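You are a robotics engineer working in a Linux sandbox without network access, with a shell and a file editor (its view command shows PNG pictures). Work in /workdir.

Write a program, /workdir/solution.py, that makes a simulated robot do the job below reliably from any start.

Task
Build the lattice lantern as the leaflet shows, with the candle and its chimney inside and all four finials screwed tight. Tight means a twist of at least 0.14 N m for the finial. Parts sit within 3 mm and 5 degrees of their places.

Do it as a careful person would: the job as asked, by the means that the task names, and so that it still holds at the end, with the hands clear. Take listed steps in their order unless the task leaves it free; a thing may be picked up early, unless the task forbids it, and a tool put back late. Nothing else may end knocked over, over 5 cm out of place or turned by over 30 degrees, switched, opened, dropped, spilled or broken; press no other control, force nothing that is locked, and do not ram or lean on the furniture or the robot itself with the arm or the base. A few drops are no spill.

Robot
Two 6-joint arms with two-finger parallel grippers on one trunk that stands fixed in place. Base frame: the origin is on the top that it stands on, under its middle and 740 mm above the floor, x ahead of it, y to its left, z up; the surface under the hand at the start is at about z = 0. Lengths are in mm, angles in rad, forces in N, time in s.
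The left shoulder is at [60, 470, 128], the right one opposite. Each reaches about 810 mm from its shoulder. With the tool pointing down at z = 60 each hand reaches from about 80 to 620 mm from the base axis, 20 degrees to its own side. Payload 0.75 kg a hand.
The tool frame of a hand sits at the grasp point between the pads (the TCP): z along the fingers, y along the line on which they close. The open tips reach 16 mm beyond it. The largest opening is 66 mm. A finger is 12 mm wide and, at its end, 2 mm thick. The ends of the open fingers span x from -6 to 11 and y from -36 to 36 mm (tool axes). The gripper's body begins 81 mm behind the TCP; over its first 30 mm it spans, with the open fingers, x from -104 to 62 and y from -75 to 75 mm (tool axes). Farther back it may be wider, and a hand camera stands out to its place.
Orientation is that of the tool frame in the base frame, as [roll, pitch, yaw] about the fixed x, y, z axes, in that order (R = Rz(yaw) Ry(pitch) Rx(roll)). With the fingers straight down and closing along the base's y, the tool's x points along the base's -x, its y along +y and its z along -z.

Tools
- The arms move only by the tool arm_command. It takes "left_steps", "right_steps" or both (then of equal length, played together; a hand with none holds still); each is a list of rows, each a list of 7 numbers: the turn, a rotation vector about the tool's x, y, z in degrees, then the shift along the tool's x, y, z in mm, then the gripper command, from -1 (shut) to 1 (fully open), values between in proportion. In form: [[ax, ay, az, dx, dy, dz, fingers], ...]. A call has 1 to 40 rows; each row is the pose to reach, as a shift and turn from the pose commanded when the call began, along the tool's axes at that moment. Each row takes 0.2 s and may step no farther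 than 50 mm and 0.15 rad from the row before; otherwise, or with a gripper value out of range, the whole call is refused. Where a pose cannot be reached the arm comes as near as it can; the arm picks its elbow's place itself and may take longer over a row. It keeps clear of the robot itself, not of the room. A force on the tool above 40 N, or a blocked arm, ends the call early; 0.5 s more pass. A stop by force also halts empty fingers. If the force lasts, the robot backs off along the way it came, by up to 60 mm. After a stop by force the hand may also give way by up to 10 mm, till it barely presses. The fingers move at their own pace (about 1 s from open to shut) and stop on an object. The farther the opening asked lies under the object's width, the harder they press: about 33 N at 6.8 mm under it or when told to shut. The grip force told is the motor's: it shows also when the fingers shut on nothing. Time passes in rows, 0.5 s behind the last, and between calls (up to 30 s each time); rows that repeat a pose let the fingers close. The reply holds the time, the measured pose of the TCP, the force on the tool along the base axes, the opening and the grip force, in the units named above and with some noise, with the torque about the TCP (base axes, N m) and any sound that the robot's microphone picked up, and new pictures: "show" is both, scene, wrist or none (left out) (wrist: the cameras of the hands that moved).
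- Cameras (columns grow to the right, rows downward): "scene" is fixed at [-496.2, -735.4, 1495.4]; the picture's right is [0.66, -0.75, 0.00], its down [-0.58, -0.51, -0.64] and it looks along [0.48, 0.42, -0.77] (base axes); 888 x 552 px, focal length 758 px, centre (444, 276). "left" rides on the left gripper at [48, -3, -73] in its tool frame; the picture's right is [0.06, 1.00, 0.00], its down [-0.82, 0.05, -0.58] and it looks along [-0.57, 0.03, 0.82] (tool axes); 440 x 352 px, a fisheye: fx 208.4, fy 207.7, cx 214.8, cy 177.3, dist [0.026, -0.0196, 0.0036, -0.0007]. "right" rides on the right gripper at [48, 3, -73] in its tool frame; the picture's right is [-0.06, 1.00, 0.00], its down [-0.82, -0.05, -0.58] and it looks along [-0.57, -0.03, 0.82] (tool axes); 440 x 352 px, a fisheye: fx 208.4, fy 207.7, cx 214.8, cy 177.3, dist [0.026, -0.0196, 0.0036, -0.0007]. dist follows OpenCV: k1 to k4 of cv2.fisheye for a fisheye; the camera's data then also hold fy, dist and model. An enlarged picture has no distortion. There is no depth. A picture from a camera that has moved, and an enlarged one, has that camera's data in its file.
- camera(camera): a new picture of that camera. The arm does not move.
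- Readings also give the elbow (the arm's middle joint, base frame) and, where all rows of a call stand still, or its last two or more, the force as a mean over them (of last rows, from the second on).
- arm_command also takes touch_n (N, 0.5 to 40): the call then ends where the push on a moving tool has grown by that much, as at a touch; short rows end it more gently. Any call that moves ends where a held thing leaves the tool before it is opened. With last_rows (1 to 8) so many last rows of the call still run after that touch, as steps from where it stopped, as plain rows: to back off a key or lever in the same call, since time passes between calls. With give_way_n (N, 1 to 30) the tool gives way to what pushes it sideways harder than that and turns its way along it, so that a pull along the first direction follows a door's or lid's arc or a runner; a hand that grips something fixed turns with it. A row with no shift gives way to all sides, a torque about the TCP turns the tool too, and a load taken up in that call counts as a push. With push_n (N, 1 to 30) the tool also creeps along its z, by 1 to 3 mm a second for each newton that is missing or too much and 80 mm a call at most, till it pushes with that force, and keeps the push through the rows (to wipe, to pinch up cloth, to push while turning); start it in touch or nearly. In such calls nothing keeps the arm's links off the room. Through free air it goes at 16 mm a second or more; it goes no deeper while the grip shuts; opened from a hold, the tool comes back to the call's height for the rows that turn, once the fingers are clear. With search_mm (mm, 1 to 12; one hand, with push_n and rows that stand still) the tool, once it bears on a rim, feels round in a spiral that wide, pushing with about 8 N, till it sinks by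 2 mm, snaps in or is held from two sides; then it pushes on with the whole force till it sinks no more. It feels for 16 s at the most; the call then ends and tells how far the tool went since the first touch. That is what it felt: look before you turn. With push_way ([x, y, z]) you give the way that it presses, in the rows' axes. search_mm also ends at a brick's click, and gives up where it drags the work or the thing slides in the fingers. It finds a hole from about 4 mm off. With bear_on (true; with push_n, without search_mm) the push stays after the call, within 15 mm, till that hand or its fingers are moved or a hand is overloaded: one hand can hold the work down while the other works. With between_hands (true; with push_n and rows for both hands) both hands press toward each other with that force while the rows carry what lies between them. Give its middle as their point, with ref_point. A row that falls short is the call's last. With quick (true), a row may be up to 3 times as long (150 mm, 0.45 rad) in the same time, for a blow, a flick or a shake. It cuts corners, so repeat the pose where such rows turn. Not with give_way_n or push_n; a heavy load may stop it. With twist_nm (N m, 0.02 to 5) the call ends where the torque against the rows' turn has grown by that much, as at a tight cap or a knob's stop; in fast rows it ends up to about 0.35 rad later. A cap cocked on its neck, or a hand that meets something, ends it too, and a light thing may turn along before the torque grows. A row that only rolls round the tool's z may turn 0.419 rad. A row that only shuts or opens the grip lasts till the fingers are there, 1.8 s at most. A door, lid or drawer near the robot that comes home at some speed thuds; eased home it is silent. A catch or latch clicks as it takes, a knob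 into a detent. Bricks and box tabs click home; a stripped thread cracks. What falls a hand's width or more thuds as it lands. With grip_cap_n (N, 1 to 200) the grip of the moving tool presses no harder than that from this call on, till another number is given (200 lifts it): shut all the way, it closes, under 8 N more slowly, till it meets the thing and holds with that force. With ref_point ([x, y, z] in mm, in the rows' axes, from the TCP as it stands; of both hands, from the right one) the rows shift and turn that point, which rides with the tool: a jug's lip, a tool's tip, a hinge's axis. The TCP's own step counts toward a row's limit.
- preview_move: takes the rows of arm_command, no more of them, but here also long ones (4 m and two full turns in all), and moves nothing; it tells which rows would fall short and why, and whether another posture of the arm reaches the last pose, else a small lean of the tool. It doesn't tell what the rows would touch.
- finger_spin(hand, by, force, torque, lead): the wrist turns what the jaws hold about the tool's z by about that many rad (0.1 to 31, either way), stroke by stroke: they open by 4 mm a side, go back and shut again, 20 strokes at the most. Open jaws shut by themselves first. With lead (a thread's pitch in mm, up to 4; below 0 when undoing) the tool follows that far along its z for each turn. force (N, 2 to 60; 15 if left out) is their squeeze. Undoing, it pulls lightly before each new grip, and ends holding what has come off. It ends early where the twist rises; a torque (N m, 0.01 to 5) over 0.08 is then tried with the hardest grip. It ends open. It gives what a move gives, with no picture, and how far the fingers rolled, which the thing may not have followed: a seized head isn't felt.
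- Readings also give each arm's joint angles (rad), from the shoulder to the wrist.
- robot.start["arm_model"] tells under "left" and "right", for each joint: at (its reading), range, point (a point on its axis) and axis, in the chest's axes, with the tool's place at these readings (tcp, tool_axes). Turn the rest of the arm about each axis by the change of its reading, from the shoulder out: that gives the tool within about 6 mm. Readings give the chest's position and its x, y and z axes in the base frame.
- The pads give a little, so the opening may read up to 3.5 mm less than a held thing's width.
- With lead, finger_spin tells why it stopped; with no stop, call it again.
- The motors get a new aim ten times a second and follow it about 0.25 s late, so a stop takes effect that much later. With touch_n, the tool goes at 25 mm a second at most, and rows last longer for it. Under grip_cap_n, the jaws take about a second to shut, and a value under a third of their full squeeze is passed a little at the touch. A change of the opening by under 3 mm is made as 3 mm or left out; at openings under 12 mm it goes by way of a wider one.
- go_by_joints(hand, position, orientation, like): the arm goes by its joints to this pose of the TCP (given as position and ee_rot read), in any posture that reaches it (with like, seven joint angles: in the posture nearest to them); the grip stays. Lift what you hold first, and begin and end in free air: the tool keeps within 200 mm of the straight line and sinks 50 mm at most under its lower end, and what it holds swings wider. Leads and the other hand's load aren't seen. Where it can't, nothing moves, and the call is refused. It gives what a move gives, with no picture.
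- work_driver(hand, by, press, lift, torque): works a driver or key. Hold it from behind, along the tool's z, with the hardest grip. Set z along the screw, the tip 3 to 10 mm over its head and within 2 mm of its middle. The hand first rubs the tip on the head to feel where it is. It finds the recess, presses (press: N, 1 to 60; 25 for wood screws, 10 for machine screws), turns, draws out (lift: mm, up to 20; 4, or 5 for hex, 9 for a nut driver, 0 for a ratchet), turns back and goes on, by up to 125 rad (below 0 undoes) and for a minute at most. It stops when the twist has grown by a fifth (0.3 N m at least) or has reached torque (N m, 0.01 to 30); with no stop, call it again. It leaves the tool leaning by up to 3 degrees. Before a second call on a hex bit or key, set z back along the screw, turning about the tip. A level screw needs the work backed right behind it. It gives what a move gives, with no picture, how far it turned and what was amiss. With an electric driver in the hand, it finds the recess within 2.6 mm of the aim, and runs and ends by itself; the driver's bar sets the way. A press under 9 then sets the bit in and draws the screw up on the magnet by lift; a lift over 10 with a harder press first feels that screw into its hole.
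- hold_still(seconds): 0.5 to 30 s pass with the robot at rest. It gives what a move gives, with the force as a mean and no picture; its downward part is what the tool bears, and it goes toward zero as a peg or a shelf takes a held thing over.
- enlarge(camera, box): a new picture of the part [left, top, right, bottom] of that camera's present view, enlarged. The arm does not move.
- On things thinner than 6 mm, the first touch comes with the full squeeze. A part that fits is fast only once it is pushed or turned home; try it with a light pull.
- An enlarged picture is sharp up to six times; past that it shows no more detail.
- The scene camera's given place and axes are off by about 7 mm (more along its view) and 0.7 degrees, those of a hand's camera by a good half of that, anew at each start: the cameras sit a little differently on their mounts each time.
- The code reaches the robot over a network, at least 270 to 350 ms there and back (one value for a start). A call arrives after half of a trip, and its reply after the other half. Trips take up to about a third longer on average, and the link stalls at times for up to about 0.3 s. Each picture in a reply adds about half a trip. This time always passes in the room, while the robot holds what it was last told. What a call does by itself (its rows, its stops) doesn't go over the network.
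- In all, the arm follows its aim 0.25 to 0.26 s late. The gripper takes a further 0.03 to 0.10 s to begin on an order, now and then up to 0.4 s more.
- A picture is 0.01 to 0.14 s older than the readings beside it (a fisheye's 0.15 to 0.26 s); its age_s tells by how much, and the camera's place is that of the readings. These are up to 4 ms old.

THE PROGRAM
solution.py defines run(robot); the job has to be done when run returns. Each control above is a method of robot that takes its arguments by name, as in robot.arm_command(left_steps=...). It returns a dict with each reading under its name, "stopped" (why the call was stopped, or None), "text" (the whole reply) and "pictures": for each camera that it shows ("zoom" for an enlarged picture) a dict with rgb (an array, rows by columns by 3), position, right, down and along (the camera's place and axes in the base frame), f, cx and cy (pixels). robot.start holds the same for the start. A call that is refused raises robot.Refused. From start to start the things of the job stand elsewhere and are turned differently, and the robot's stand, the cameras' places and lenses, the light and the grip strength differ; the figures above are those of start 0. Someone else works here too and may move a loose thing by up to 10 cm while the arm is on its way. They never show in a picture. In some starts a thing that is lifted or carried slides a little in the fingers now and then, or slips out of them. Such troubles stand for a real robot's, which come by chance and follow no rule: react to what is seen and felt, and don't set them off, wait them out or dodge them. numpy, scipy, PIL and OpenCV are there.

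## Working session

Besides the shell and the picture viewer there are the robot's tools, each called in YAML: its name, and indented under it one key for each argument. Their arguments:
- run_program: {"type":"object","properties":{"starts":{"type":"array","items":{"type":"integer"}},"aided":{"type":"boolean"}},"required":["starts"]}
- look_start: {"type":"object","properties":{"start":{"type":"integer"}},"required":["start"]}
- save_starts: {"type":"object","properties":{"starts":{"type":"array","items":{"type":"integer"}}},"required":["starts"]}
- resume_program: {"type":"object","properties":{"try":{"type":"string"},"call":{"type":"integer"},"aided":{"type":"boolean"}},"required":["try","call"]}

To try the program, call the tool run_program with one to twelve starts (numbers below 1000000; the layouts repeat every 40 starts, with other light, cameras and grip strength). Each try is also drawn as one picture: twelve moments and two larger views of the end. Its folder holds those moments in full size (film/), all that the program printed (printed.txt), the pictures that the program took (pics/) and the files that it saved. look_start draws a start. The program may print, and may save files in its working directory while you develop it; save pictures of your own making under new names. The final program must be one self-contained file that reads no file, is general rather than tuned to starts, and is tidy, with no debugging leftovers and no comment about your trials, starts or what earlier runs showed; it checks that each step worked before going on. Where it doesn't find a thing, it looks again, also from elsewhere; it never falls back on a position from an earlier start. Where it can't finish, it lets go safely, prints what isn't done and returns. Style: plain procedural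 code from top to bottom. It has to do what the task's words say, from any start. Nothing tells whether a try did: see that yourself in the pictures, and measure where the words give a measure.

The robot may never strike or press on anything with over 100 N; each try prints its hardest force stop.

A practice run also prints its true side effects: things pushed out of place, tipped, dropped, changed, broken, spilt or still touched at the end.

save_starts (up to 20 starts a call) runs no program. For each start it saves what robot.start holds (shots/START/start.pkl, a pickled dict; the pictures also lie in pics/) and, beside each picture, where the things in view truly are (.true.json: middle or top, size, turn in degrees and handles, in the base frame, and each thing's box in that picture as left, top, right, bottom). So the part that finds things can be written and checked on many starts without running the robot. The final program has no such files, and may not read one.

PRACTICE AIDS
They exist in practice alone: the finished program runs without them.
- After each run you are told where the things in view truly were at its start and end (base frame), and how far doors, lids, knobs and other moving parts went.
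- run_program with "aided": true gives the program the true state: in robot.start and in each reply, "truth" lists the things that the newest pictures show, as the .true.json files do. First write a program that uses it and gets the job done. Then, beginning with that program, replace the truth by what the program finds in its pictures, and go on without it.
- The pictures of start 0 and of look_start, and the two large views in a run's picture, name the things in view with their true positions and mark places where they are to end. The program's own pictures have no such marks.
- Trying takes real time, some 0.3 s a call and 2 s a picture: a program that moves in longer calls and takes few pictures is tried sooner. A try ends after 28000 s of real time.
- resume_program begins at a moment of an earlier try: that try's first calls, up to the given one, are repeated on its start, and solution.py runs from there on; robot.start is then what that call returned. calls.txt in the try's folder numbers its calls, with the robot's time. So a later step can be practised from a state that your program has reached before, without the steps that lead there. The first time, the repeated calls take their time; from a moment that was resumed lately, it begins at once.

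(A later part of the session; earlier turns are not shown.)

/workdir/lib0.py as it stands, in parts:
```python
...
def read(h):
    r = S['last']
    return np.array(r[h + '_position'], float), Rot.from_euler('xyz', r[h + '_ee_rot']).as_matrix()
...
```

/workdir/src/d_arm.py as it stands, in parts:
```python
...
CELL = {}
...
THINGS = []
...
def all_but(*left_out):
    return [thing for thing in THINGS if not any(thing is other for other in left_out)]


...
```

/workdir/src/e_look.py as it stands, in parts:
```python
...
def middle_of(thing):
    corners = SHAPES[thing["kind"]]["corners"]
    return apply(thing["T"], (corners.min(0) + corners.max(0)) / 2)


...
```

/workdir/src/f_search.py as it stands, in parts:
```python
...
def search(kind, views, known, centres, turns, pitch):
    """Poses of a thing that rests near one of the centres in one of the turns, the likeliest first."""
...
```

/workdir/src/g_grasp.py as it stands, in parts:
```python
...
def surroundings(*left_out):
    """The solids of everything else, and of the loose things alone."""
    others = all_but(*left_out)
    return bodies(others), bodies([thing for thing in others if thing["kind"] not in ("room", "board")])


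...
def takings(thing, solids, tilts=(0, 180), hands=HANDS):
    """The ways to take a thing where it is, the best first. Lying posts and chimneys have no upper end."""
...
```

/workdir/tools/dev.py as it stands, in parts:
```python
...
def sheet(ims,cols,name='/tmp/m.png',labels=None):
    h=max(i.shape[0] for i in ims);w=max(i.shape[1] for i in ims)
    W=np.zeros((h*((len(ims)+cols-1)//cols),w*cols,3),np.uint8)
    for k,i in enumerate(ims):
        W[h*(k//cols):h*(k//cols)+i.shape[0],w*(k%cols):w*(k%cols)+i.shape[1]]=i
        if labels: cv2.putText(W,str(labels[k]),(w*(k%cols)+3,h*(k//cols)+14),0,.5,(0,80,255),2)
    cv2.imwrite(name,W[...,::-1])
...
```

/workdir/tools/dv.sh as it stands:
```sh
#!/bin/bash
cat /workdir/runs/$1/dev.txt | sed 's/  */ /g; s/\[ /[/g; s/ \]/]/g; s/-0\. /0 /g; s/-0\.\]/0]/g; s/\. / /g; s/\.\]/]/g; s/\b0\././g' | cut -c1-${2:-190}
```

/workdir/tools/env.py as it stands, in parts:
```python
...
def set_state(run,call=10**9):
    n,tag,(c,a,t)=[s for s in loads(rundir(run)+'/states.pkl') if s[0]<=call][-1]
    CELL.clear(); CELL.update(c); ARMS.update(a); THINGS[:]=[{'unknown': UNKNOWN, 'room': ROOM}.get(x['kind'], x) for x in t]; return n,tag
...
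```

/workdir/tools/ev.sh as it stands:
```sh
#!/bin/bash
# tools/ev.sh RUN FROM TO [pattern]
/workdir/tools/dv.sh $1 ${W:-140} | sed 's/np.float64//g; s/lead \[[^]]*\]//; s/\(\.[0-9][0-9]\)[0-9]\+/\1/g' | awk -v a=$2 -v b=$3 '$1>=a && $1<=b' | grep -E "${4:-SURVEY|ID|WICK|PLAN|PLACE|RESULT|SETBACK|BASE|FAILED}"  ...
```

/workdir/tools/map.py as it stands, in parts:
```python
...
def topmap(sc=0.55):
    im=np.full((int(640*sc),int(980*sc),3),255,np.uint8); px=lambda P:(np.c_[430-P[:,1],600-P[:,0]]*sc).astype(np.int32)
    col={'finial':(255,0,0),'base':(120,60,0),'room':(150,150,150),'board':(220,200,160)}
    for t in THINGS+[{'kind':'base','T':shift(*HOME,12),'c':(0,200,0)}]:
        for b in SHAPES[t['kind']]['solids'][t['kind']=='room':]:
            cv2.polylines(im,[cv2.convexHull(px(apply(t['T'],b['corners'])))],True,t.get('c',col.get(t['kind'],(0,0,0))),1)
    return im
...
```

View /workdir/runs/025_start3/film.png

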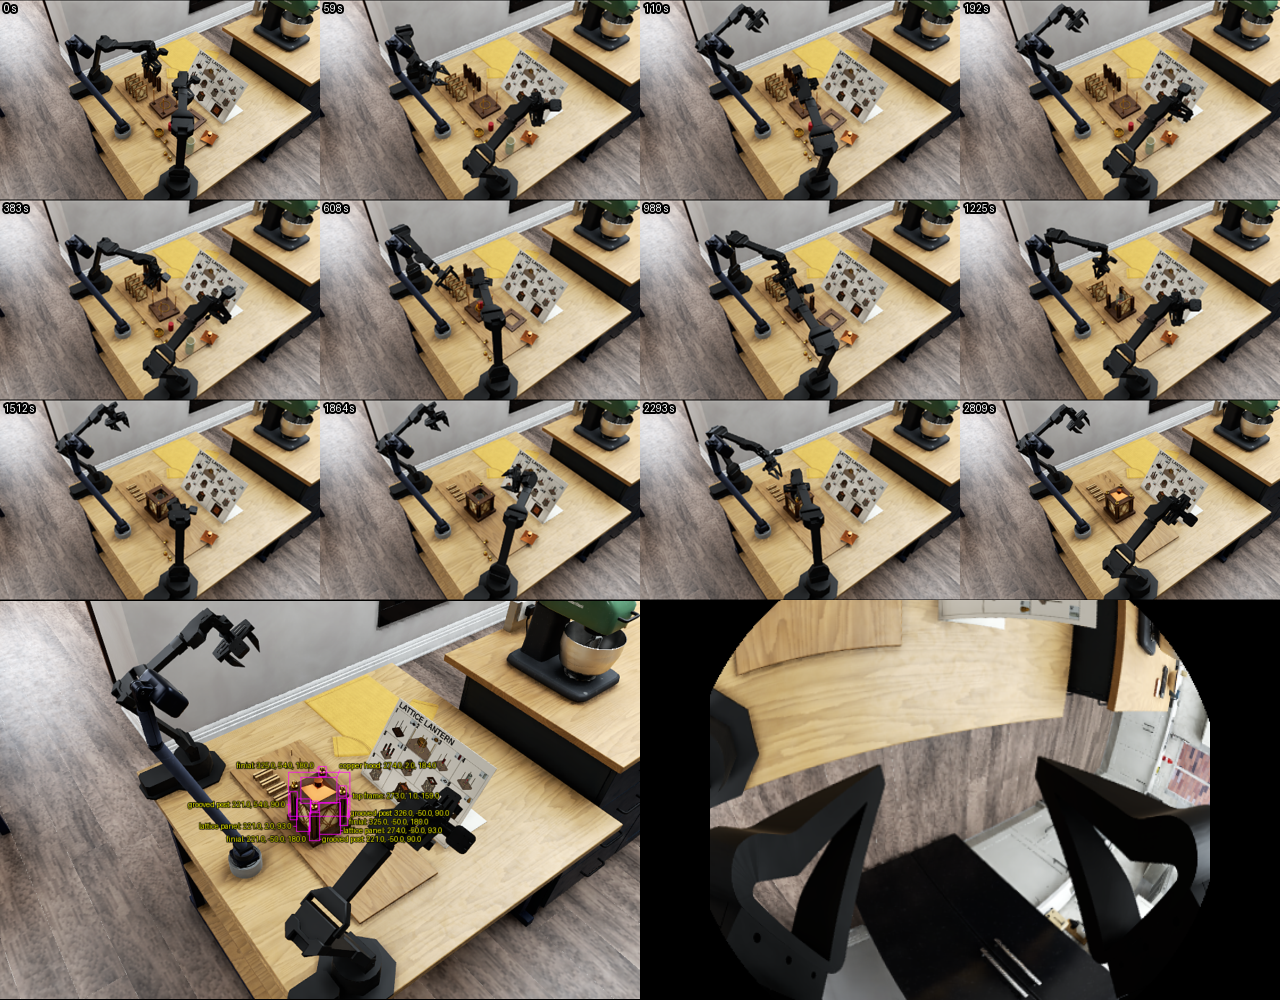

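```bash
cd /workdir && cat /tmp/lf5.py; cat tools/dev.py tools/det_test.py tools/truths.py tools/map.py; tools/dv.sh 025_start3 150 | awk '$1>=150 && $1<=330' | head -170
```

```text
exec(open('/workdir/tools/det_test.py').read().split("if __name__")[0])
import json
W,D,H=210,148.5,257
C=[(0,-W,0),(0,W,0),(D,W,H),(D,-W,H)]
SHAPES['leaflet']=shape([C+[(D,-W,0),(D,W,0)]],outline(C),spacing=6)
for s in range(40):
    st=pickle.load(open(f'/workdir/shots/{s}/start.pkl','rb')); begin(Fake(st)); p=st['pictures']['scene']; V=make_view(p,camera_pose(p)); V['robot']=robot_parts()
    T=truths.load(s); q=min([x['centre'] for x in T if x['name']=='grooved post'],key=lambda c:c[1]); b=np.array([q[0]-55,q[1]-150])
    J=json.load(open(f'/workdir/shots/{s}/pics/000_scene.true.json')); J=J if isinstance(J,list) else J.get('things',J)
    bk='box'; ck='centre'; J=[j for j in J if 'box' in j]
    P=np.array([j[ck] for j in J]); U=np.array([np.reshape(j[bk],(2,2)).mean(0)-.5 for j in J]); T0=V['T']
    def f(x): V['T']=nudged(T0,x*[7,7,7,.012,.012,.012]); return np.r_[x,(project(V,P)-U).ravel()/1.5]
    f(least_squares(f,np.zeros(6),loss='soft_l1').x)
    G=[{'kind':'leaflet','T':shift(*b+(x,y))} for x in (170,205,240) for y in (-140,-110,-80)]
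    for g in G: g['support']=fit([V],[g],[],[freedom([g],[20,25,0,0,0,.04])],(40,15,5))
    g=max(G,key=lambda g:g['support']); print(s,(g['T'][:2,3]-b).round().astype(int),'%.0f %.2f'%(np.degrees(yaw_of(g['T'])),g['support']),end=' | ' if s%5<4 else '\n')
import sys,glob,json,pickle,time
sys.path.insert(0,'/workdir/tools')
from cam import loadpic
def overlay(view,targets,things=(),scale=1,col=(0,255,0)):
    im=cv2.resize(np.clip(view['rgb'],0,255).astype(np.uint8),None,fx=scale,fy=scale,interpolation=cv2.INTER_CUBIC)
    eye=view['T'][:3,3]
    for t in targets:
        P,_=contour(t,eye)
        if not len(P): continue
        P=P[~hidden(eye,P,list(things)+list(targets)+view['robot'])]
        P=P[apply(inverse(view['T']),P)[:,2]>10]
        for u,v in (project(view,P)+.5)*scale-.5:
            if abs(u)<5000 and abs(v)<5000: cv2.circle(im,(int(u*16),int(v*16)),10,col,-1,cv2.LINE_AA,4)
    return im
def sheet(ims,cols,name='/tmp/m.png',labels=None):
    h=max(i.shape[0] for i in ims);w=max(i.shape[1] for i in ims)
    W=np.zeros((h*((len(ims)+cols-1)//cols),w*cols,3),np.uint8)
    for k,i in enumerate(ims):
        W[h*(k//cols):h*(k//cols)+i.shape[0],w*(k%cols):w*(k%cols)+i.shape[1]]=i
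        if labels: cv2.putText(W,str(labels[k]),(w*(k%cols)+3,h*(k//cols)+14),0,.5,(0,80,255),2)
    cv2.imwrite(name,W[...,::-1])
np.set_printoptions(suppress=True,linewidth=200,precision=2)
exec(open('/workdir/tools/env.py').read())
import truths
NAME={'grooved post':'post','lattice panel':'panel','candle cup':'cup','pillar candle':'candle','chimney':'chimney','top frame':'frame','copper hood':'hood','finial':'finial'}
def truth(s):
    T=truths.load(s); p=min([x['centre'] for x in T if x['name']=='grooved post'],key=lambda c:c[1])
    W=CELL['base']['T']@shift(55-p[0],150-p[1],-12)
    return [(NAME[x['name']],apply(W,x['centre']),x['tilt']) for x in T if x['name'] in NAME]
if __name__=='__main__':
  for run in sys.argv[1:]:
    s=int(run.split('start')[1]); set_state(run); V=[reload_view(run,v) for v in CELL['survey']]; TR=truth(s)
    for v in V:
        v['believed']=v['T']; v.setdefault('focus',v['T'][:3,3]+v['range']*rays(v,np.array(v['rgb'].shape[1::-1])/2))
    if s==10:
        for i,u in ((-3,(288,355)),(-7,(151,403))): r=rays(V[i],u); e=V[i]['T'][:3,3]; print('leaflet',e-r*e[2]/r[2])
    THINGS[1:]=[CELL['base']]; t=time.time(); find_board(V); print(run,'board',round(CELL['board']['support'],2),(inverse(CELL['base']['T'])@CELL['board']['T'])[:2,3])
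    for kind,n in (('frame',1),('hood',1),('panel',4),('post',4),('cup',1),('candle',1),('chimney',1),('finial',4)):
        t=time.time(); F=identify(kind,n,V); txt=[]
        for f in F:
            d,tl=min((length(middle_of(f)-c),tl) for k,c,tl in TR if k==kind)
            txt.append('%d/%d/%d'%(100*f['first'],100*f['score'],100*f['support'])+('[%.1f,%d]'%(d,np.degrees(lean_of(f['T']))-tl) if d<15 else ''))
        print('  ',kind,round(time.time()-t),*txt)
        THINGS+=distinct(sorted(F,key=lambda f:-f['support']),n,15)
import json,glob,sys
def load(s):
    out=[]
    for c in ['scene','left','right']:
        for t in json.load(open(f'/workdir/shots/{s}/pics/000_{c}.true.json'))['things']:
            if not any(o['name']==t['name'] and o.get('centre')==t.get('centre') for o in out): out.append(t)
    return out
if __name__=='__main__':
  for s in map(int,sys.argv[1:]):
    print('---',s)
    T=sorted(load(s),key=lambda t:t['name'])
    last=None
    for t in T:
        if t['name']!=last: print('\n  ' if last else '  ',t['name'],end=': ')
        last=t['name']
        print([int(x) for x in t['centre']],int(t['yaw']),t['tilt'],end=' | ')
    print()
exec(open('/workdir/tools/plan_test.py').read().rsplit("if __name__",1)[0])
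def topmap(sc=0.55):
    im=np.full((int(640*sc),int(980*sc),3),255,np.uint8); px=lambda P:(np.c_[430-P[:,1],600-P[:,0]]*sc).astype(np.int32)
    col={'finial':(255,0,0),'base':(120,60,0),'room':(150,150,150),'board':(220,200,160)}
    for t in THINGS+[{'kind':'base','T':shift(*HOME,12),'c':(0,200,0)}]:
        for b in SHAPES[t['kind']]['solids'][t['kind']=='room':]:
            cv2.polylines(im,[cv2.convexHull(px(apply(t['T'],b['corners'])))],True,t.get('c',col.get(t['kind'],(0,0,0))),1)
    return im
if __name__=='__main__':
    S=eval(sys.argv[1]); ims=[]
    for s in S: world(s); ims.append(topmap())
    sheet(ims,3,labels=S)
152 fit cup .64 base .70 | l150 .65/655 r151 .69/614 s152 .67/641 | [-.2 .7 -1.7 .1 0 0] [.1 0 0 0 0 0]
152 fit cup .64 base .70 | l150 .65/654 r151 .69/615 s152 .67/643 | [.2 -.1 .3 0 -.2 0] [0 0 0 0 0 0]
152 RESULT cup [-.75 -.32 .3 0 .15 .1] [np.float64(.64), np.float64(.64)]
152 CHECKPOINT seat0 cpu 248
152 PLAN candle right tilt -10 drop 0 merit -5 [248 -159 12] lean 0 seat
156 fit candle .09 | r155 .02/134 s156 .45/24 | [-.3 .6 0 -.5 -.5 0] [-.1 0 0 0 0 0]
156 SETBACK the candle is not where it was
157 fingers right (46.0,) 46.0 .0 
158 move_ -> [-1.5 -1 -.8 -.3 .2 -.4] z 153.8 lead [1 -36 -12 0 6 2] Fz -7
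160 PLACE candle [-6.22 -11.38 -.12] 1.8150485774625131 .22105673418852523
161 move_ -> [1.1 1.3 -5.4 -.8 .3 0] z 259.3 lead [2 -8 -14 -3 1 1] Fz -9
171 SURVEY [111 -299 371 -39]
171 ID candle [210 -214 42] lean 0 sc .61 .77 s .70 -> .70
171 PLAN candle right tilt -10 drop 0 merit -5 [210 -214 12] lean 0 seat
174 fit candle .74 | r173 .73/108 s174 .74/20 | [0 -.1 -.2 0 -.1 0] [0 0 .1 0 0 0]
175 move_ -> [0 1.4 -.9 .1 .1 -.2] z 79.3 lead [0 2 1 3 -11 -4] Fz 6
176 servo [.4 1.1 -1.4] z 77.8
177 move_ -> [.5 .2 -1 -.2 -.1 .1] z 62.3 lead [-1 2 2 2 -8 -4] Fz 6
178 fingers right (0, 15) 30.8 13.0 
179 move_ -> [-.8 -1.5 -1.7 -.2 .4 -.1] z 58.0 lead [-5 -27 -12 6 4 -7] Fz -9
184 fit candle .57 base .72 | r182 .68/764 l183 .70/938 s184 .68/619 | [-.4 -.3 1.5 .9 -.3 0] [0 -.2 0 0 0 0]
185 move_ -> [1.2 -.2 2.1 0 0 -.1] z 50.9 lead [1 -3 -4 1 0 -2] Fz 4
188 fit candle .56 base .73 | r186 .63/496 l187 .71/606 s188 .69/573 | [.1 0 .2 -.1 0 0] [-.1 .2 0 0 0 .1]
189 servo [1.2 .7 -.2] z 49.2
190 servo [1.2 1.1 2.5] z 46.5
191 servo [.4 1 2.5] z 46.5
192 servo [-1 -1.9 -.8] z 49.8
193 servo [-1.5 -1.3 -.3] z 49.3
194 servo [.3 1.1 0] z 46.0
195 servo [.1 1.1 .3] z 43.7
196 servo [-.3 .9 -.4] z 42.4
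197 servo [-.1 1.3 -.2] z 38.7
198 move_ -> [-.1 .1 -1.7 -.1 .2 -.1] z 38.7 lead [4 5 -15 0 3 2] Fz 0
199 fingers right (40,) 39.6 .2 
200 move_ -> [1.4 -.2 0 -.5 .1 -.3] z 177.2 lead [2 -25 -33 -1 18 8] Fz -7
203 fit candle .61 base .74 | l201 .68/615 r202 .72/613 s203 .71/624 | [-.1 .1 -2.5 .6 .4 0] [-.1 0 0 0 0 0]
203 fit candle .61 base .74 | l201 .68/614 r202 .72/612 s203 .71/623 | [0 .2 -1.2 .5 .5 0] [.1 0 0 0 0 0]
203 RESULT candle [.8 0 -.53 .28 -.61 .17] [np.float64(.61), np.float64(.61)]
203 CHECKPOINT seat1 cpu 257
203 PLAN chimney right tilt 20 drop 0 merit -1 [243 -341 11] lean 0 seat
207 fit chimney .49 | r206 .52/168 s207 .41/91 | [.8 0 0 -.1 -.2 0] [.1 .3 .2 0 0 0]
208 move_ -> [-.8 1.4 -.4 -.3 .3 .2] z 121.6 lead [1 4 0 -1 -2 -3] Fz 5
209 servo [0 .6 -1.6] z 120.8
210 move_ -> [-.1 -.1 .2 -.2 .2 -.2] z 104.0 lead [3 2 1 0 -3 6] Fz 6
211 fingers right (0, 15) 51.2 13.3 
212 move_ -> [-1 -1.4 -1.5 -.1 .5 .2] z 57.7 lead [-2 -26 -12 1 3 -5] Fz -9
218 fit chimney .53 base .66 | r216 .57/1007 l217 .67/894 s218 .66/452 | [-.5 0 -.4 -.1 -.4 0] [.2 .1 0 0 0 0]
219 move_ -> [.3 1.4 4.7 .5 -.1 0] z 54.3 lead [-3 -9 -1 2 -5 -2] Fz 4
222 fit chimney .50 base .66 | r220 .54/848 l221 .63/893 s222 .68/409 | [-.2 -.5 .9 .6 -.3 0] [-.1 0 0 0 0 0]
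223 servo [1.1 .5 3.3] z 51.7
224 servo [.4 -.1 .5] z 54.5
225 servo [-2.1 .9 -2.2] z 54.2
226 servo [-.6 -.4 -2] z 52.2
227 servo [0 -.9 -.9] z 49.1
228 servo [0 -.6 -.1] z 45.2
229 move_ -> [-.1 -.7 -.8 0 .1 -.1] z 37.8 lead [0 -4 8 0 -10 2] Fz 9
230 fingers right (60,) 60.0 .0 
231 move_ -> [.1 -.4 -.6 -.2 -.1 -.3] z 215.2 lead [1 -36 -14 -2 3 2] Fz -7
234 fit chimney .53 base .68 | l232 .63/975 r233 .56/759 s234 .66/542 | [-.2 .5 -1.8 .2 .3 0] [-.1 -.1 0 0 0 0]
234 fit chimney .53 base .68 | l232 .63/1009 r233 .57/760 s234 .66/541 | [.3 .4 .5 .8 -.1 0] [0 -.1 0 0 0 0]
234 RESULT chimney [-1.71 -.8 .32 -.34 .67 .13] [np.float64(.53), np.float64(.53)]
234 CHECKPOINT seat2 cpu 262
234 PLAN post left tilt 45 drop 10 merit -12 [383 324 12] lean 0 seat
239 fit post .70 | l238 .63/136 s239 .72/391 | [.1 .2 -.1 0 0 -.2] [-.1 0 0 0 0 0]
240 move_ -> [-.9 -.2 -.3 -.2 .3 -.1] z 144.9 lead [2 -1 4 -7 -2 4] Fz 5
241 move_ -> [-.6 -.6 -.8 -.2 .4 0] z 128.4 lead [3 0 4 -8 -5 4] Fz 6
242 servo [.7 -.6 -.3] z 126.9
243 servo [.7 -.5 .1] z 126.6
244 servo [.3 0 1.3] z 125.4
245 fingers left (0, 33) 20.8 32.5 
246 move_ -> [-1.2 -2.8 -.5 -.5 .1 0] z 57.2 lead [0 -33 -9 -5 1 1] Fz -9
251 fit post .63 base .69 | l249 .51/316 r250 .65/646 s251 .68/761 | [-.2 .7 -4.5 -.8 -.1 -.6] [.2 0 0 0 0 0]
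252 move_ -> [.4 1.3 .9 .2 0 .3] z 180.1 lead [-1 -47 2 0 -4 -5] Fz 9
255 fit post .72 base .69 | l253 .59/317 r254 .68/641 s255 .72/779 | [-.1 .1 -2.7 0 0 .1] [.1 .1 0 0 0 0]
256 servo [.6 .3 -.6] z 177.6
257 servo [.5 -1.4 .5] z 176.5
258 servo [.9 -.7 -2.3] z 179.3
259 servo [-.1 .2 -2.1] z 179.1
260 servo [-.8 .5 -1.1] z 176.2
261 servo [.6 .2 -.4] z 172.7
262 servo [.8 0 2.6] z 167.4
263 servo [.6 .4 -1.6] z 166.6
264 fingers left (0, 4) 21.6 5.5 
265 move_ -> [-.7 2.4 -16.5 1.7 .7 -.2] z 152.6 lead [-2 -25 8 3 -2 3] Fz 11
266 move_ -> [-.4 3.9 -8 1.1 .6 .2] z 130.6 lead [-2 5 8 9 0 -4] Fz 11
267 move_ -> [-.9 -.6 6.2 -.5 0 -.1] z 94.4 lead [0 -5 -1 -2 -1 4] Fz 6
268 move_ -> [-.4 -.4 .7 -.2 .1 .1] z 63.7 lead [1 -5 5 -9 -9 5] Fz 5
269 move_ -> [-.3 -.2 -.4 -.1 .1 .1] z 46.4 lead [1 -4 6 -8 -10 4] Fz 6
270 move_ -> [-.7 -.5 1 -.2 .1 .2] z 36.0 lead [0 -6 7 -7 -11 1] Fz 6
271 fingers left (30,) 29.6 .1 
272 move_ -> [.6 -.7 -.8 -.2 .1 -.1] z 201.6 lead [1 -44 -15 -4 -1 5] Fz -9
275 fit post .70 base .71 | l273 .67/176 r274 .71/863 s275 .66/1308 | [.2 -.2 -2.1 0 0 -.5] [.2 -.3 0 0 0 -.1]
275 fit post .58 base .71 | l273 .55/178 r274 .66/870 s275 .64/1319 | [-.3 -.4 -3.2 -.2 .1 -.4] [0 0 0 0 0 0]
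275 RESULT post [.28 -.19 -.12 -.02 0 -.35] [np.float64(.7), np.float64(.58)]
275 CHECKPOINT seat3 cpu 268
275 PLAN post left tilt 35 drop 0 merit -8 [383 269 12] lean 0 seat
280 fit post .70 | l279 .66/106 s280 .70/428 | [.1 .2 -.1 .2 -.1 -.4] [-.1 0 0 0 0 0]
281 move_ -> [-2 -.3 -1.1 .1 .3 -.1] z 145.9 lead [0 -4 7 -3 -5 2] Fz 6
282 servo [.1 .4 -.1] z 142.9
283 move_ -> [-1.2 .2 -1.3 -.1 .1 0] z 129.1 lead [3 -3 9 -8 -9 7] Fz 7
284 servo [-.7 .2 -1.1] z 127.9
285 servo [.4 -.3 .8] z 126.0
286 fingers left (0, 33) 20.8 32.4 
287 move_ -> [-1.9 -1.4 -.1 -.2 .2 0] z 56.8 lead [-1 -38 -10 0 2 -5] Fz -8
292 fit post .73 base .67 | l290 .65/140 r291 .64/727 s292 .68/1547 | [-.5 .6 1.6 -.4 -.6 .1] [.1 .3 0 0 0 0]
293 move_ -> [1.3 1.1 -1.1 .1 .1 0] z 182.1 lead [-3 -45 6 -4 -7 5] Fz 11
296 fit post .71 base .67 | l294 .63/112 r295 .65/729 s296 .68/1543 | [-.1 .2 -.1 0 0 .1] [0 -.1 0 0 0 0]
297 servo [1.7 1.2 -2.3] z 179.3
298 servo [-.2 .1 -.7] z 177.7
299 servo [-.5 .4 -.7] z 174.7
300 servo [-.6 -.1 -1.6] z 173.6
301 servo [-.4 -1.1 -.9] z 170.9
302 servo [.8 -.6 -.6] z 167.5
303 fingers left (0, 4) 21.6 5.3 
304 move_ -> [.5 .9 -2.6 .2 .1 .4] z 138.9 lead [0 -44 8 -2 -10 -2] Fz 7
305 move_ -> [.3 -.7 .1 0 -.1 0] z 108.8 lead [-1 -39 2 -2 -8 3] Fz 4
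306 move_ -> [0 .8 -1.9 .4 .3 .2] z 80.7 lead [-1 -4 -2 -3 0 -2] Fz 7
307 move_ -> [-.3 -.1 .4 0 -.1 -.1] z 50.3 lead [-2 -4 4 -5 -8 5] Fz 5
308 move_ -> [.2 .1 .5 -.1 0 -.1] z 35.5 lead [-1 -4 3 -7 -6 9] Fz 5
309 move_ -> [-.6 2.8 -5.7 .6 .1 0] z 32.7 lead [-1 2 10 -3 -9 5] Fz 9
310 sway -> [1.9 -4.4 9.1 -.9 -.4 .3] z 16.9 lead [-2 -7 -6 4 -4 -6] Fz 0
311 fingers left (30,) 29.6 .0 
312 move_ -> [-.3 1 -1.6 -.1 .3 .1] z 175.7 lead [-1 -47 -6 -2 -3 0] Fz -8
315 fit post .66 base .68 | l313 .59/133 r314 .63/621 s315 .70/1350 | [-1.9 1.4 -2.2 0 0 -.7] [-1 .7 0 0 0 -.6]
315 fit post .57 base .67 | l313 .46/116 r314 .58/609 s315 .67/1347 | [-.4 -1.9 1.2 -.8 -.4 -.7] [0 .2 0 0 0 0]
315 RESULT post [.12 .29 -.17 .04 -.01 -.08] [np.float64(.66), np.float64(.57)]
315 CHECKPOINT seat4 cpu 274
315 PLAN post left tilt 25 drop 0 merit -6 [383 214 12] lean 0 seat
320 fit post .72 | l319 .70/61 s320 .72/428 | [.1 .3 -.1 .2 -.1 -.3] [-.1 0 0 0 0 0]
321 move_ -> [-1.1 .1 -1.3 0 .3 -.1] z 146.1 lead [-1 -2 6 -6 -5 6] Fz 7
322 move_ -> [-.9 .4 -.4 0 .3 0] z 128.1 lead [0 -3 4 -6 -3 4] Fz 7
323 servo [-.2 .1 -1] z 127.7
324 fingers left (0, 33) 21.2 32.9 
325 move_ -> [-1.3 -.4 -1 -.2 .2 -.1] z 57.8 lead [2 -38 -10 -1 0 2] Fz -8
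330 fit post .72 base .69 | l328 .56/383 r329 .75/423 s330 .69/132 | [.3 .1 .7 -.1 -.3 1] [-.1 -.1 0 0 0 0]
```

```bash
cd /workdir && tools/ev.sh 025_start9 0 400 | head -40; echo; tools/dv.sh 025_start9 150 | grep -n "PLAN candle" | head -3
```

```text
82 SURVEY [50 -550 570 420]
82 ID frame [402 -176 19] lean 0 sc .25 .34 s .61 -> .61
82 ID hood [356 -352 39] lean 0 sc .34 .36 s .67 -> .67
82 ID post [378 269 74] lean 0 sc .30 .39 s .64 -> .64
82 ID post [378 159 74] lean 0 sc .28 .27 s .67 -> .67
82 ID post [378 214 74] lean 0 sc .27 .36 s .64 -> .64
82 ID post [379 324 74] lean 0 sc .26 .35 s .67 -> .67
82 ID cup [163 -201 21] lean 1 sc .31 .34 s .69 -> .69
82 ID candle [252 -236 42] lean 0 sc .60 .70 s .67 -> .67
82 ID panel [238 159 72] lean 0 sc .21 .32 s .59 -> .59
82 ID panel [238 205 71] lean 0 sc .21 .33 s .60 -> .60
82 ID panel [238 250 71] lean 0 sc .21 .30 s .54 -> .54
82 ID panel [238 294 71] lean 0 sc .19 .28 s .64 -> .64
85 ID chimney [239 -315 63] lean 0 sc .22 .28 s .46 -> .50
88 ID finial [138 260 12] lean 131 sc .53 .63 s .51 -> .53
91 ID finial [159 -4 21] lean 101 sc .50 .58 s .53 -> .54
94 ID finial [126 -296 9] lean 101 sc .40 .55 s .49 -> .55
97 ID finial [228 335 23] lean 101 sc .36 .47 s .34 -> .52
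109 BASE [300.22 -7.23] -4.28
122 BASE [285.93 -1.68] 1.13
122 PLAN cup right tilt -10 drop 0 merit -12 [163 -201 12] lean 1 seat
157 RESULT cup [.12 -.44 .32 -.02 -.05 -.08] [(.63), (.63)]
157 PLAN candle right tilt -10 drop 0 merit -6 [251 -236 12] lean 0 seat
191 RESULT candle [-1.45 -2.52 -.44 -.79 -.76 -.1] [(.18), (.19)]
203 SURVEY [159 -133 419 127]
243 SURVEY [50 -550 570 420]
283 SETBACK no hand can take the part as it lies
323 SURVEY [50 -550 570 420]
323 SETBACK no hand can take the part as it lies
363 SURVEY [50 -550 570 420]
363 SETBACK no hand can take the part as it lies

89:157 PLAN candle right tilt -10 drop 0 merit -6 [251 -236 12] lean 0 seat
```

```bash
cd /workdir && tools/ev.sh 025_start20 0 400 | head -60
```

```text
81 SURVEY [50 -550 570 420]
81 ID frame [377 -198 18] lean 0 sc .35 .36 s .71 -> .71
81 ID hood [418 -374 37] lean 14 sc .15 .32 s .67 -> .67
81 ID post [376 270 75] lean 0 sc .24 .35 s .65 -> .65
81 ID post [376 160 75] lean 0 sc .23 .26 s .65 -> .65
83 ID post [268 158 75] lean 1 sc .15 .15 s .30 -> .26
83 ID post [375 215 75] lean 0 sc .15 .32 s .64 -> .64
83 ID cup [161 -111 21] lean 0 sc .36 .37 s .68 -> .68
83 ID candle [240 -97 42] lean 0 sc .89 .94 s .72 -> .72
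83 ID panel [235 205 71] lean 0 sc .26 .30 s .61 -> .61
83 ID panel [235 160 70] lean 0 sc .22 .31 s .63 -> .63
85 ID panel [219 385 69] lean 15 sc .21 .30 s .48 -> .46
87 ID panel [274 384 59] lean 1 sc .20 .17 s .46 -> .45
90 ID chimney [223 -354 64] lean 0 sc .16 .28 s .46 -> .45
93 ID finial [208 85 21] lean 101 sc .54 .59 s .57 -> .60
96 ID finial [145 137 13] lean 145 sc .46 .59 s .60 -> .62
99 ID finial [142 -31 16] lean 66 sc .43 .57 s .30 -> .54
102 ID finial [122 261 9] lean 101 sc .43 .53 s .53 -> .56
142 SURVEY [50 -550 570 420]
142 ID post [375 325 74] lean 0 sc .20 .30 s .62 -> .62
142 PLAN candle right tilt 20 drop 0 merit -1 [239 -97 12] lean 0 [106 -197 0]
164 PLACE candle [-.5 -.21 -.79] .37 .80
164 PLAN finial right tilt 70 drop 0 merit -23 [222 81 24] lean 101 [364 -469 13]
185 PLACE finial [-.54 -6.8 -3.81] 102.54 .62
197 BASE [297.83 -5.03] -4.27
212 BASE [281.87 -.83] -.36
212 PLAN cup right tilt -10 drop 0 merit -12 [160 -111 12] lean 0 seat
243 RESULT cup [.08 .47 -.04 -.21 -.04 .13] [(.68), (.68)]
243 PLAN candle right tilt -10 drop 0 merit -5 [107 -196 -1] lean 0 seat
277 RESULT candle [0 .33 -.9 .26 -.41 -.02] [(.59), (.6)]
277 PLAN chimney right tilt 20 drop 0 merit -1 [222 -354 12] lean 0 seat
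339 RESULT chimney [-.39 .48 -.68 .05 -.18 -.15] [(.5), (.5)]
339 PLAN post left tilt 45 drop 10 merit -13 [375 325 12] lean 0 seat
374 RESULT post [-.1 .57 -.21 .11 -.01 .51] [(.63), (.55)]
374 PLAN post left tilt 35 drop 0 merit -8 [375 270 12] lean 0 seat
```

```bash
cd /workdir && tools/dv.sh 025_start9 150 | awk '$1>=160 && $1<=192'; echo ------; tools/dv.sh 025_start20 130 | awk '$1>=285 && $1<=339'
```

```text
161 fit candle .71 | r160 .71/107 s161 .00/0 | [-.3 -.4 -.5 .1 -.4 0] [0 0 .3 0 0 0]
162 move_ -> [-.7 .2 -1 -.4 .5 .3] z 79.1 lead [1 5 -2 -2 1 -4] Fz 4
163 move_ -> [0 -.5 -.3 -.4 .3 -.3] z 61.4 lead [1 3 -2 -1 2 -2] Fz 5
164 fingers right (0, 15) 30.9 12.4 
165 move_ -> [-.9 -.3 -1.5 -.2 .3 -.1] z 57.6 lead [0 -29 -15 4 3 -4] Fz -8
170 fit candle .58 base .69 | r168 .67/747 l169 .63/928 s170 .69/722 | [0 -.4 1.8 .4 -.1 0] [0 0 0 0 0 .1]
171 move_ -> [.2 .9 2 .3 -.2 -.1] z 51.0 lead [-2 -8 5 3 -11 -1] Fz 5
174 fit candle .55 base .71 | r172 .62/487 l173 .64/678 s174 .70/661 | [-.1 -.1 .5 0 .1 0] [0 -.2 0 0 0 0]
175 servo [.2 .5 .2] z 48.8
176 servo [-1 -.2 1.4] z 47.6
177 servo [.3 .5 3.2] z 45.8
178 servo [.4 1.5 1.4] z 47.6
179 servo [.4 1.1 .3] z 48.7
180 servo [-1 -1.6 -3] z 49.0
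181 servo [-1.4 -2.2 -1.7] z 46.7
182 servo [-1.2 -1.9 -3.8] z 46.5
183 servo [-.9 -1.1 -3.4] z 45.9
184 sway -> [-.4 -.1 -2.1 -.2 .4 -.1] z 42.1 lead [3 6 0 1 2 0] Fz 7
185 sway -> [-.1 .2 -1.3 0 0 .1] z 41.3 lead [2 6 -2 3 0 -2] Fz 6
186 move_ -> [-.3 -.9 -1.9 -.4 .2 0] z 38.9 lead [2 9 -1 2 2 -3] Fz 15
187 fingers right (40,) 39.9 .1 
188 move_ -> [.3 -.3 -1.6 -.5 .1 .1] z 170.9 lead [1 -37 -23 -1 11 3] Fz -8
191 fit candle .18 base .67 | l189 .47/726 r190 .48/592 s191 .60/700 | [2 -1.6 -2.4 .5 -.6 0] [0 .3 0 0 0 0]
191 fit candle .19 base .67 | l189 .47/727 r190 .48/591 s191 .60/703 | [1.8 -2 -1.4 .4 -.6 0] [-.1 .1 0 0 0 0]
191 RESULT candle [-1.45 -2.52 -.44 -.79 -.76 -.1] [np.float64(.18), np.float64(.19)]
------
285 fingers right (0, 15) 50.2 12.9 
286 move_ -> [-1.6 -1.8 -.5 -.1 .3 0] z 57.0 lead [-2 -29 -11 2 5 -3] Fz -9
291 fit chimney .50 base .62 | r289 .51/960 l290 .60/937 s291 .66/1100 | [-.8 .9 .6 -.9 -.7 0] [0 -.1 0 0 0 0]
292 move_ -> [1.2 -.7 2.2 .1 -.3 -.1] z 56.8 lead [-2 -7 3 -2 -5 5] Fz 4
295 fit chimney .54 base .65 | r293 .50/810 l294 .61/960 s295 .67/1088 | [.1 -.2 -1 -.1 .3 0] [-.1 .2 0 0 0 0]
296 servo [-.4 .6 .9] z 54.1
297 servo [-.5 .8 1.1] z 53.9
298 servo [-.3 .8 1.1] z 53.9
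299 servo [.4 1.3 1.4] z 53.6
300 servo [.5 -.4 -.6] z 55.6
301 servo [0 -1.9 -2.2] z 54.2
302 servo [.7 -1.1 -1.4] z 51.6
303 servo [-1.2 -1.9 -3.3] z 51.3
304 servo [-2.2 -1.4 -3.2] z 50.5
305 sway -> [-2.3 -1.6 -4.4 -.5 .6 -.1] z 50.4 lead [3 4 10 5 -2 -1] Fz 16
306 sway -> [-1 -.5 -3.9 -.6 0 .4] z 49.9 lead [5 10 10 3 1 -7] Fz 13
307 move_ -> [2.2 0 2.8 .4 -.2 -.2] z 63.2 lead [1 -13 -14 2 -1 -3] Fz -6
308 move_ -> [1.1 -2.3 -.7 -.2 -.1 -.4] z 59.7 lead [-2 -21 3 -4 -6 4] Fz 2
311 fit chimney .47 base .65 | r309 .51/787 l310 .55/960 s311 .68/1088 | [-.1 -.5 -.7 .8 -.8 0] [0 .3 0 0 0 0]
312 servo [1 1.2 3.6] z 51.4
313 servo [.9 .6 .1] z 54.9
314 servo [0 -2.4 -.6] z 55.6
315 servo [.1 -.1 0] z 55.0
316 servo [.1 .4 -.4] z 52.4
317 servo [0 .3 .3] z 49.7
318 servo [-.3 .2 -1.7] z 49.7
319 servo [-1.9 -1.6 -4.1] z 49.9
320 sway -> [-1.7 -1.7 -3.7 -.4 .7 .2] z 49.7 lead [1 6 8 1 0 0] Fz 9
321 sway -> [-1 -1.2 -3.2 -.6 .1 .1] z 49.2 lead [1 12 4 3 7 -3] Fz 14
322 move_ -> [.6 -.3 5.6 .5 -.3 -.1] z 60.4 lead [2 -16 -14 1 4 -2] Fz -6
323 move_ -> [.6 .5 1.8 .5 -.1 -.1] z 57.2 lead [1 -48 4 1 -10 0] Fz 0
326 fit chimney .52 base .66 | r324 .51/807 l325 .61/953 s326 .68/1084 | [-.1 0 1.9 1.1 1 0] [0 .1 0 0 0 0]
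327 servo [.3 .1 -2.6] z 57.6
328 servo [.1 -.6 -2.1] z 57.1
329 servo [-.5 -.1 -.3] z 55.3
330 servo [-.6 .5 -.2] z 52.2
331 servo [-.3 .4 1] z 49.0
332 servo [.7 -.2 .4] z 47.6
333 servo [.8 -.5 -1.4] z 45.0
334 move_ -> [-.6 -.7 -1.2 -.1 .1 .2] z 38.2 lead [0 -3 7 -2 -9 5] Fz 6
335 fingers right (60,) 59.9 .0 
336 move_ -> [.6 -.4 -3.4 -.4 0 0] z 215.8 lead [0 -37 -10 2 0 -4] Fz -6
339 fit chimney .50 base .67 | l337 .58/966 r338 .56/738 s339 .67/1172 | [.6 .2 -2.6 -.2 .1 0] [0 -.1 0 0 0 0]
339 fit chimney .50 base .67 | l337 .58/966 r338 .56/737 s339 .67/1172 | [.1 -.4 -.9 -.3 .2 0] [0 0 0 0 0 0]
339 RESULT chimney [-.39 .48 -.68 .05 -.18 -.15] [np.float64(.5), np.float64(.5)]
339 CHECKPOINT seat2 cpu 327
339 PLAN post left tilt 45 drop 10 merit -13 [375 325 12] lean 0 seat
```

View /workdir/runs/025_start9/film.png

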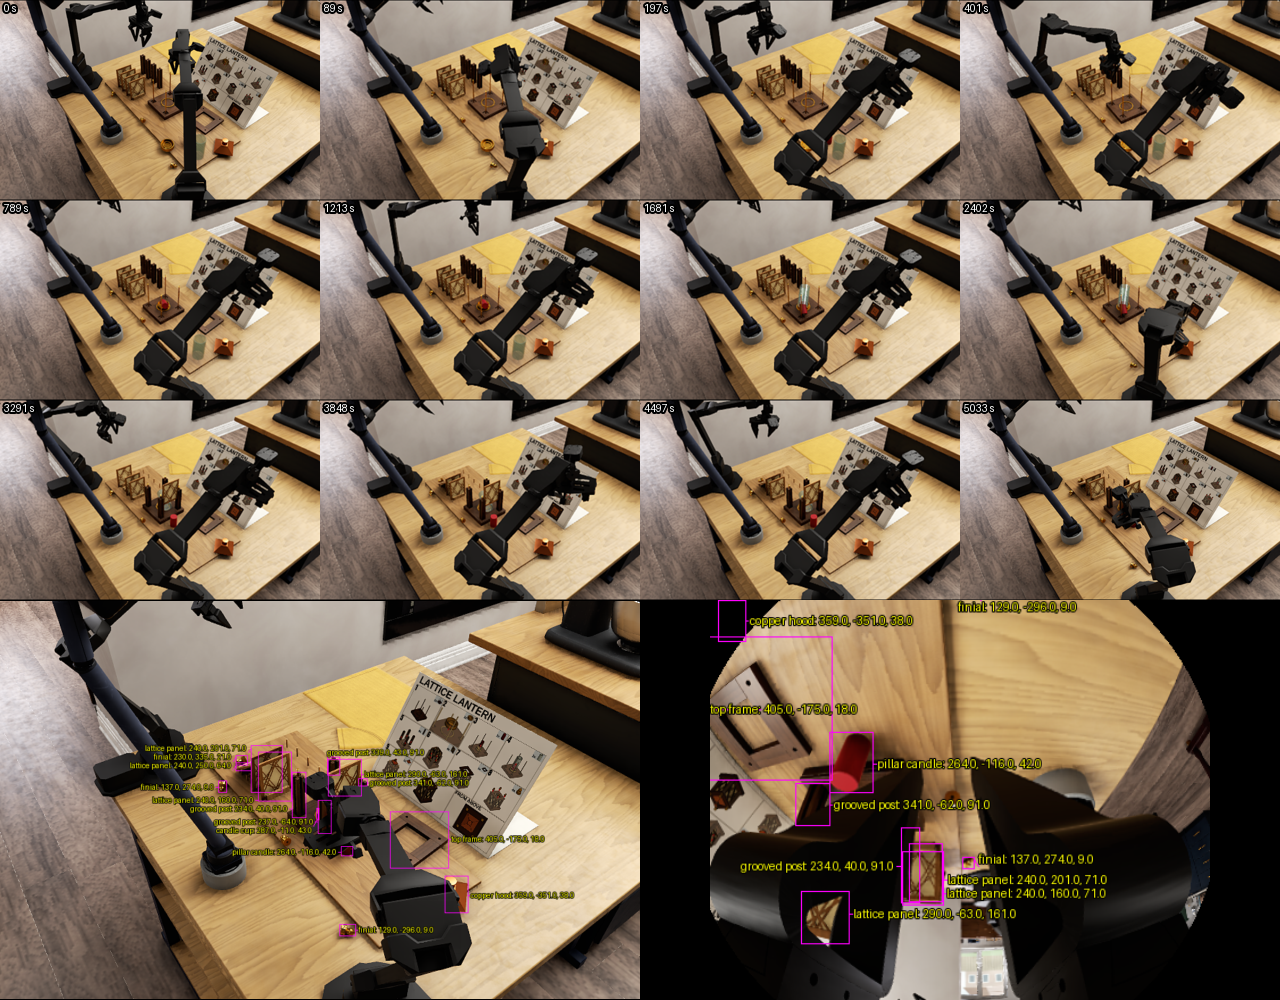

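```bash
cd /workdir && tools/ev.sh 025_start14 0 5000 "ID finial|PLAN finial|PLACE|SETBACK|BASE|FAILED" | head -50; python3 - <<'E'
import re,glob,collections
import numpy as np
H=collections.defaultdict(list); B=collections.defaultdict(list); W=collections.defaultdict(list)
for r in (0,3,5,14,20):
    L=open(f'/workdir/runs/025_start{r}/dev.txt').read().split('\n'); held=False
    for l in L:
        m=re.search(r'PLAN (\w+)',l)
        if m: kind=m[1]
        m=re.search(r'fingers \w+ \((\S+),.*\) (\S+) (\S+)',l)
        if m:
            held=m[1]=='0'
            if held: W[globals().get('kind','rod')].append(float(m[2]))
        m=re.search(r'fit (\w+) (\S+) base (\S+)',l)
        if m: H[m[1],held].append(float(m[2])); B[m[1],held].append(float(m[3]))
    del kind
for k in H: print(k,len(H[k]),np.percentile(H[k],[0,5,20,50]).round(2),'base',np.percentile(B[k],[0,5,20,50]).round(2))
for k in W: print(k,np.percentile(W[k],[0,10,50,100]))
E
```

```text
87 ID finial [192 74 10] lean 101 sc .53 .56 s .49 -> .53
90 ID finial [286 -257 22] lean 102 sc .51 .46 s .50 -> .55
93 ID finial [243 26 22] lean 101 sc .50 .57 s .48 -> .52
97 ID finial [218 -81 21] lean 101 sc .45 .50 s .47 -> .51
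97 PLAN finial left tilt 100 drop 0 merit -12 [234 14 25] lean 101 [132 63 13]
118 PLACE finial [.12 -.42 -2.51] 101.59 .57
118 PLAN finial right tilt 60 drop 0 merit -4 [230 -88 24] lean 101 [132 -116 4]
137 PLACE finial [3.1 9.01 -2.71] 1.79 .56
154 BASE [318.69 21.29] 3.90
171 BASE [295.55 4.49] .06
185 BASE [287.36 -1.21] -.70
635 PLAN finial left tilt 70 drop 0 merit -7 [133 62 12] lean 101 [392 297 16]
658 PLACE finial [7.4 -2.33 -7.51] .78 .42
658 PLAN finial left tilt 0 drop 0 merit -20 [393 295 13] lean 0 seat
806 PLAN finial right tilt 0 drop 0 merit -2 [134 -112 0] lean 1 [115 72 0]
824 PLACE finial [.49 .71 .76] 1.26 .48
824 PLAN finial left tilt 0 drop 0 merit -15 [114 74 1] lean 1 seat
918 PLAN finial right tilt 60 drop 0 merit -8 [291 -244 25] lean 102 [361 -220 16]
932 SETBACK stopped in row 6 (right hand): the held thing left the tool; the commanded pose is now the measured one
937 PLACE finial [2.95 4.92 -27.07] 100.69 .52
937 PLAN finial right tilt 60 drop 0 merit -10 [292 -243 24] lean 100 [450 -469 4]
955 PLACE finial [7.33 1.11 -.86] .65 .51
955 PLAN finial right tilt 0 drop 0 merit -15 [452 -469 1] lean 0 seat
1040 SETBACK no hand can take the part as it lies
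1040 FAILED 15 finial
('cup', True) 10 [0.59 0.59 0.63 0.65] base [0.66 0.66 0.67 0.7 ]
('cup', False) 10 [0.63 0.63 0.63 0.64] base [0.66 0.66 0.67 0.68]
('candle', True) 11 [0.52 0.53 0.55 0.58] base [0.66 0.66 0.68 0.72]
('candle', False) 10 [0.58 0.58 0.59 0.61] base [0.7  0.7  0.71 0.74]
('chimney', True) 12 [0.47 0.48 0.5  0.51] base [0.57 0.58 0.61 0.65]
('chimney', False) 10 [0.49 0.49 0.5  0.5 ] base [0.62 0.62 0.63 0.67]
('post', True) 40 [0.61 0.63 0.66 0.69] base [0.45 0.5  0.57 0.64]
('post', False) 58 [0.47 0.53 0.58 0.64] base [0.55 0.56 0.6  0.63]
('panel', True) 42 [0.57 0.58 0.61 0.65] base [0.41 0.43 0.45 0.49]
('panel', False) 42 [0.46 0.49 0.6  0.63] base [0.48 0.49 0.52 0.54]
('frame', True) 10 [0.67 0.67 0.68 0.7 ] base [0.44 0.44 0.45 0.46]
('frame', False) 10 [0.63 0.63 0.65 0.68] base [0.43 0.43 0.44 0.46]
('finial', True) 39 [0.08 0.49 0.57 0.61] base [0.43 0.47 0.49 0.52]
('finial', False) 160 [0.04 0.27 0.43 0.48] base [0.02 0.24 0.37 0.43]
('hood', True) 48 [0.64 0.65 0.65 0.67] base [0.   0.01 0.03 0.06]
('hood', False) 8 [0.66 0.66 0.68 0.71] base [0.47 0.47 0.48 0.52]
finial [ 0.  19.5 19.6 30.4]
cup [57.8  58.24 59.2  59.6 ]
candle [ 4.4  4.4 30.7 30.8]
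chimney [50.2 50.4 51.1 51.3]
post [20.8 21.  21.4 21.9]
panel [0.  0.  3.8 4.6]
frame [29.1  29.14 29.2  29.2 ]
hood [22.7  22.83 23.3  24.5 ]
rod [4.4 4.4 4.4 4.4]
```

```bash
cd /workdir && cat > /tmp/t.py <<'E'
exec(open('/workdir/tools/map.py').read().rsplit("if __name__",1)[0])
print(set_state('025_start14',97))
t=[t for t in THINGS if t['kind']=='finial'][0]; print(t['T'],middle_of(t),CELL['board']['T'])
sol=surroundings(t)
print([(w['hand'],w['tilt'],w['width'],int(w['merit'])) for w in takings(t,sol)])
for o in all_but(t):
    w=takings(t,surroundings(t,o))
    if w: print('without',o['kind'],middle_of(o),[(x['hand'],x['tilt'],x['width'],int(x['merit'])) for x in w[:4]])
sheet([topmap(1.0)],1)
E
python3 /tmp/t.py
```

```text
(97, 'stock')
[[ -0.96   0.05   0.26 187.98]
 [  0.27   0.19   0.94  59.74]
 [  0.     0.98  -0.19  13.  ]
 [  0.     0.     0.     1.  ]] [191.94  73.91  10.1 ] [[  1.     0.     0.   348.97]
 [ -0.     1.     0.   -39.89]
 [  0.     0.     1.     0.  ]
 [  0.     0.     0.     1.  ]]
[]
without board [348.97 -39.89   6.  ] [('left', 100, 21, -3), ('left', 130, 25, -9), ('right', 130, 25, -9), ('right', -130, 25, -10)]
```

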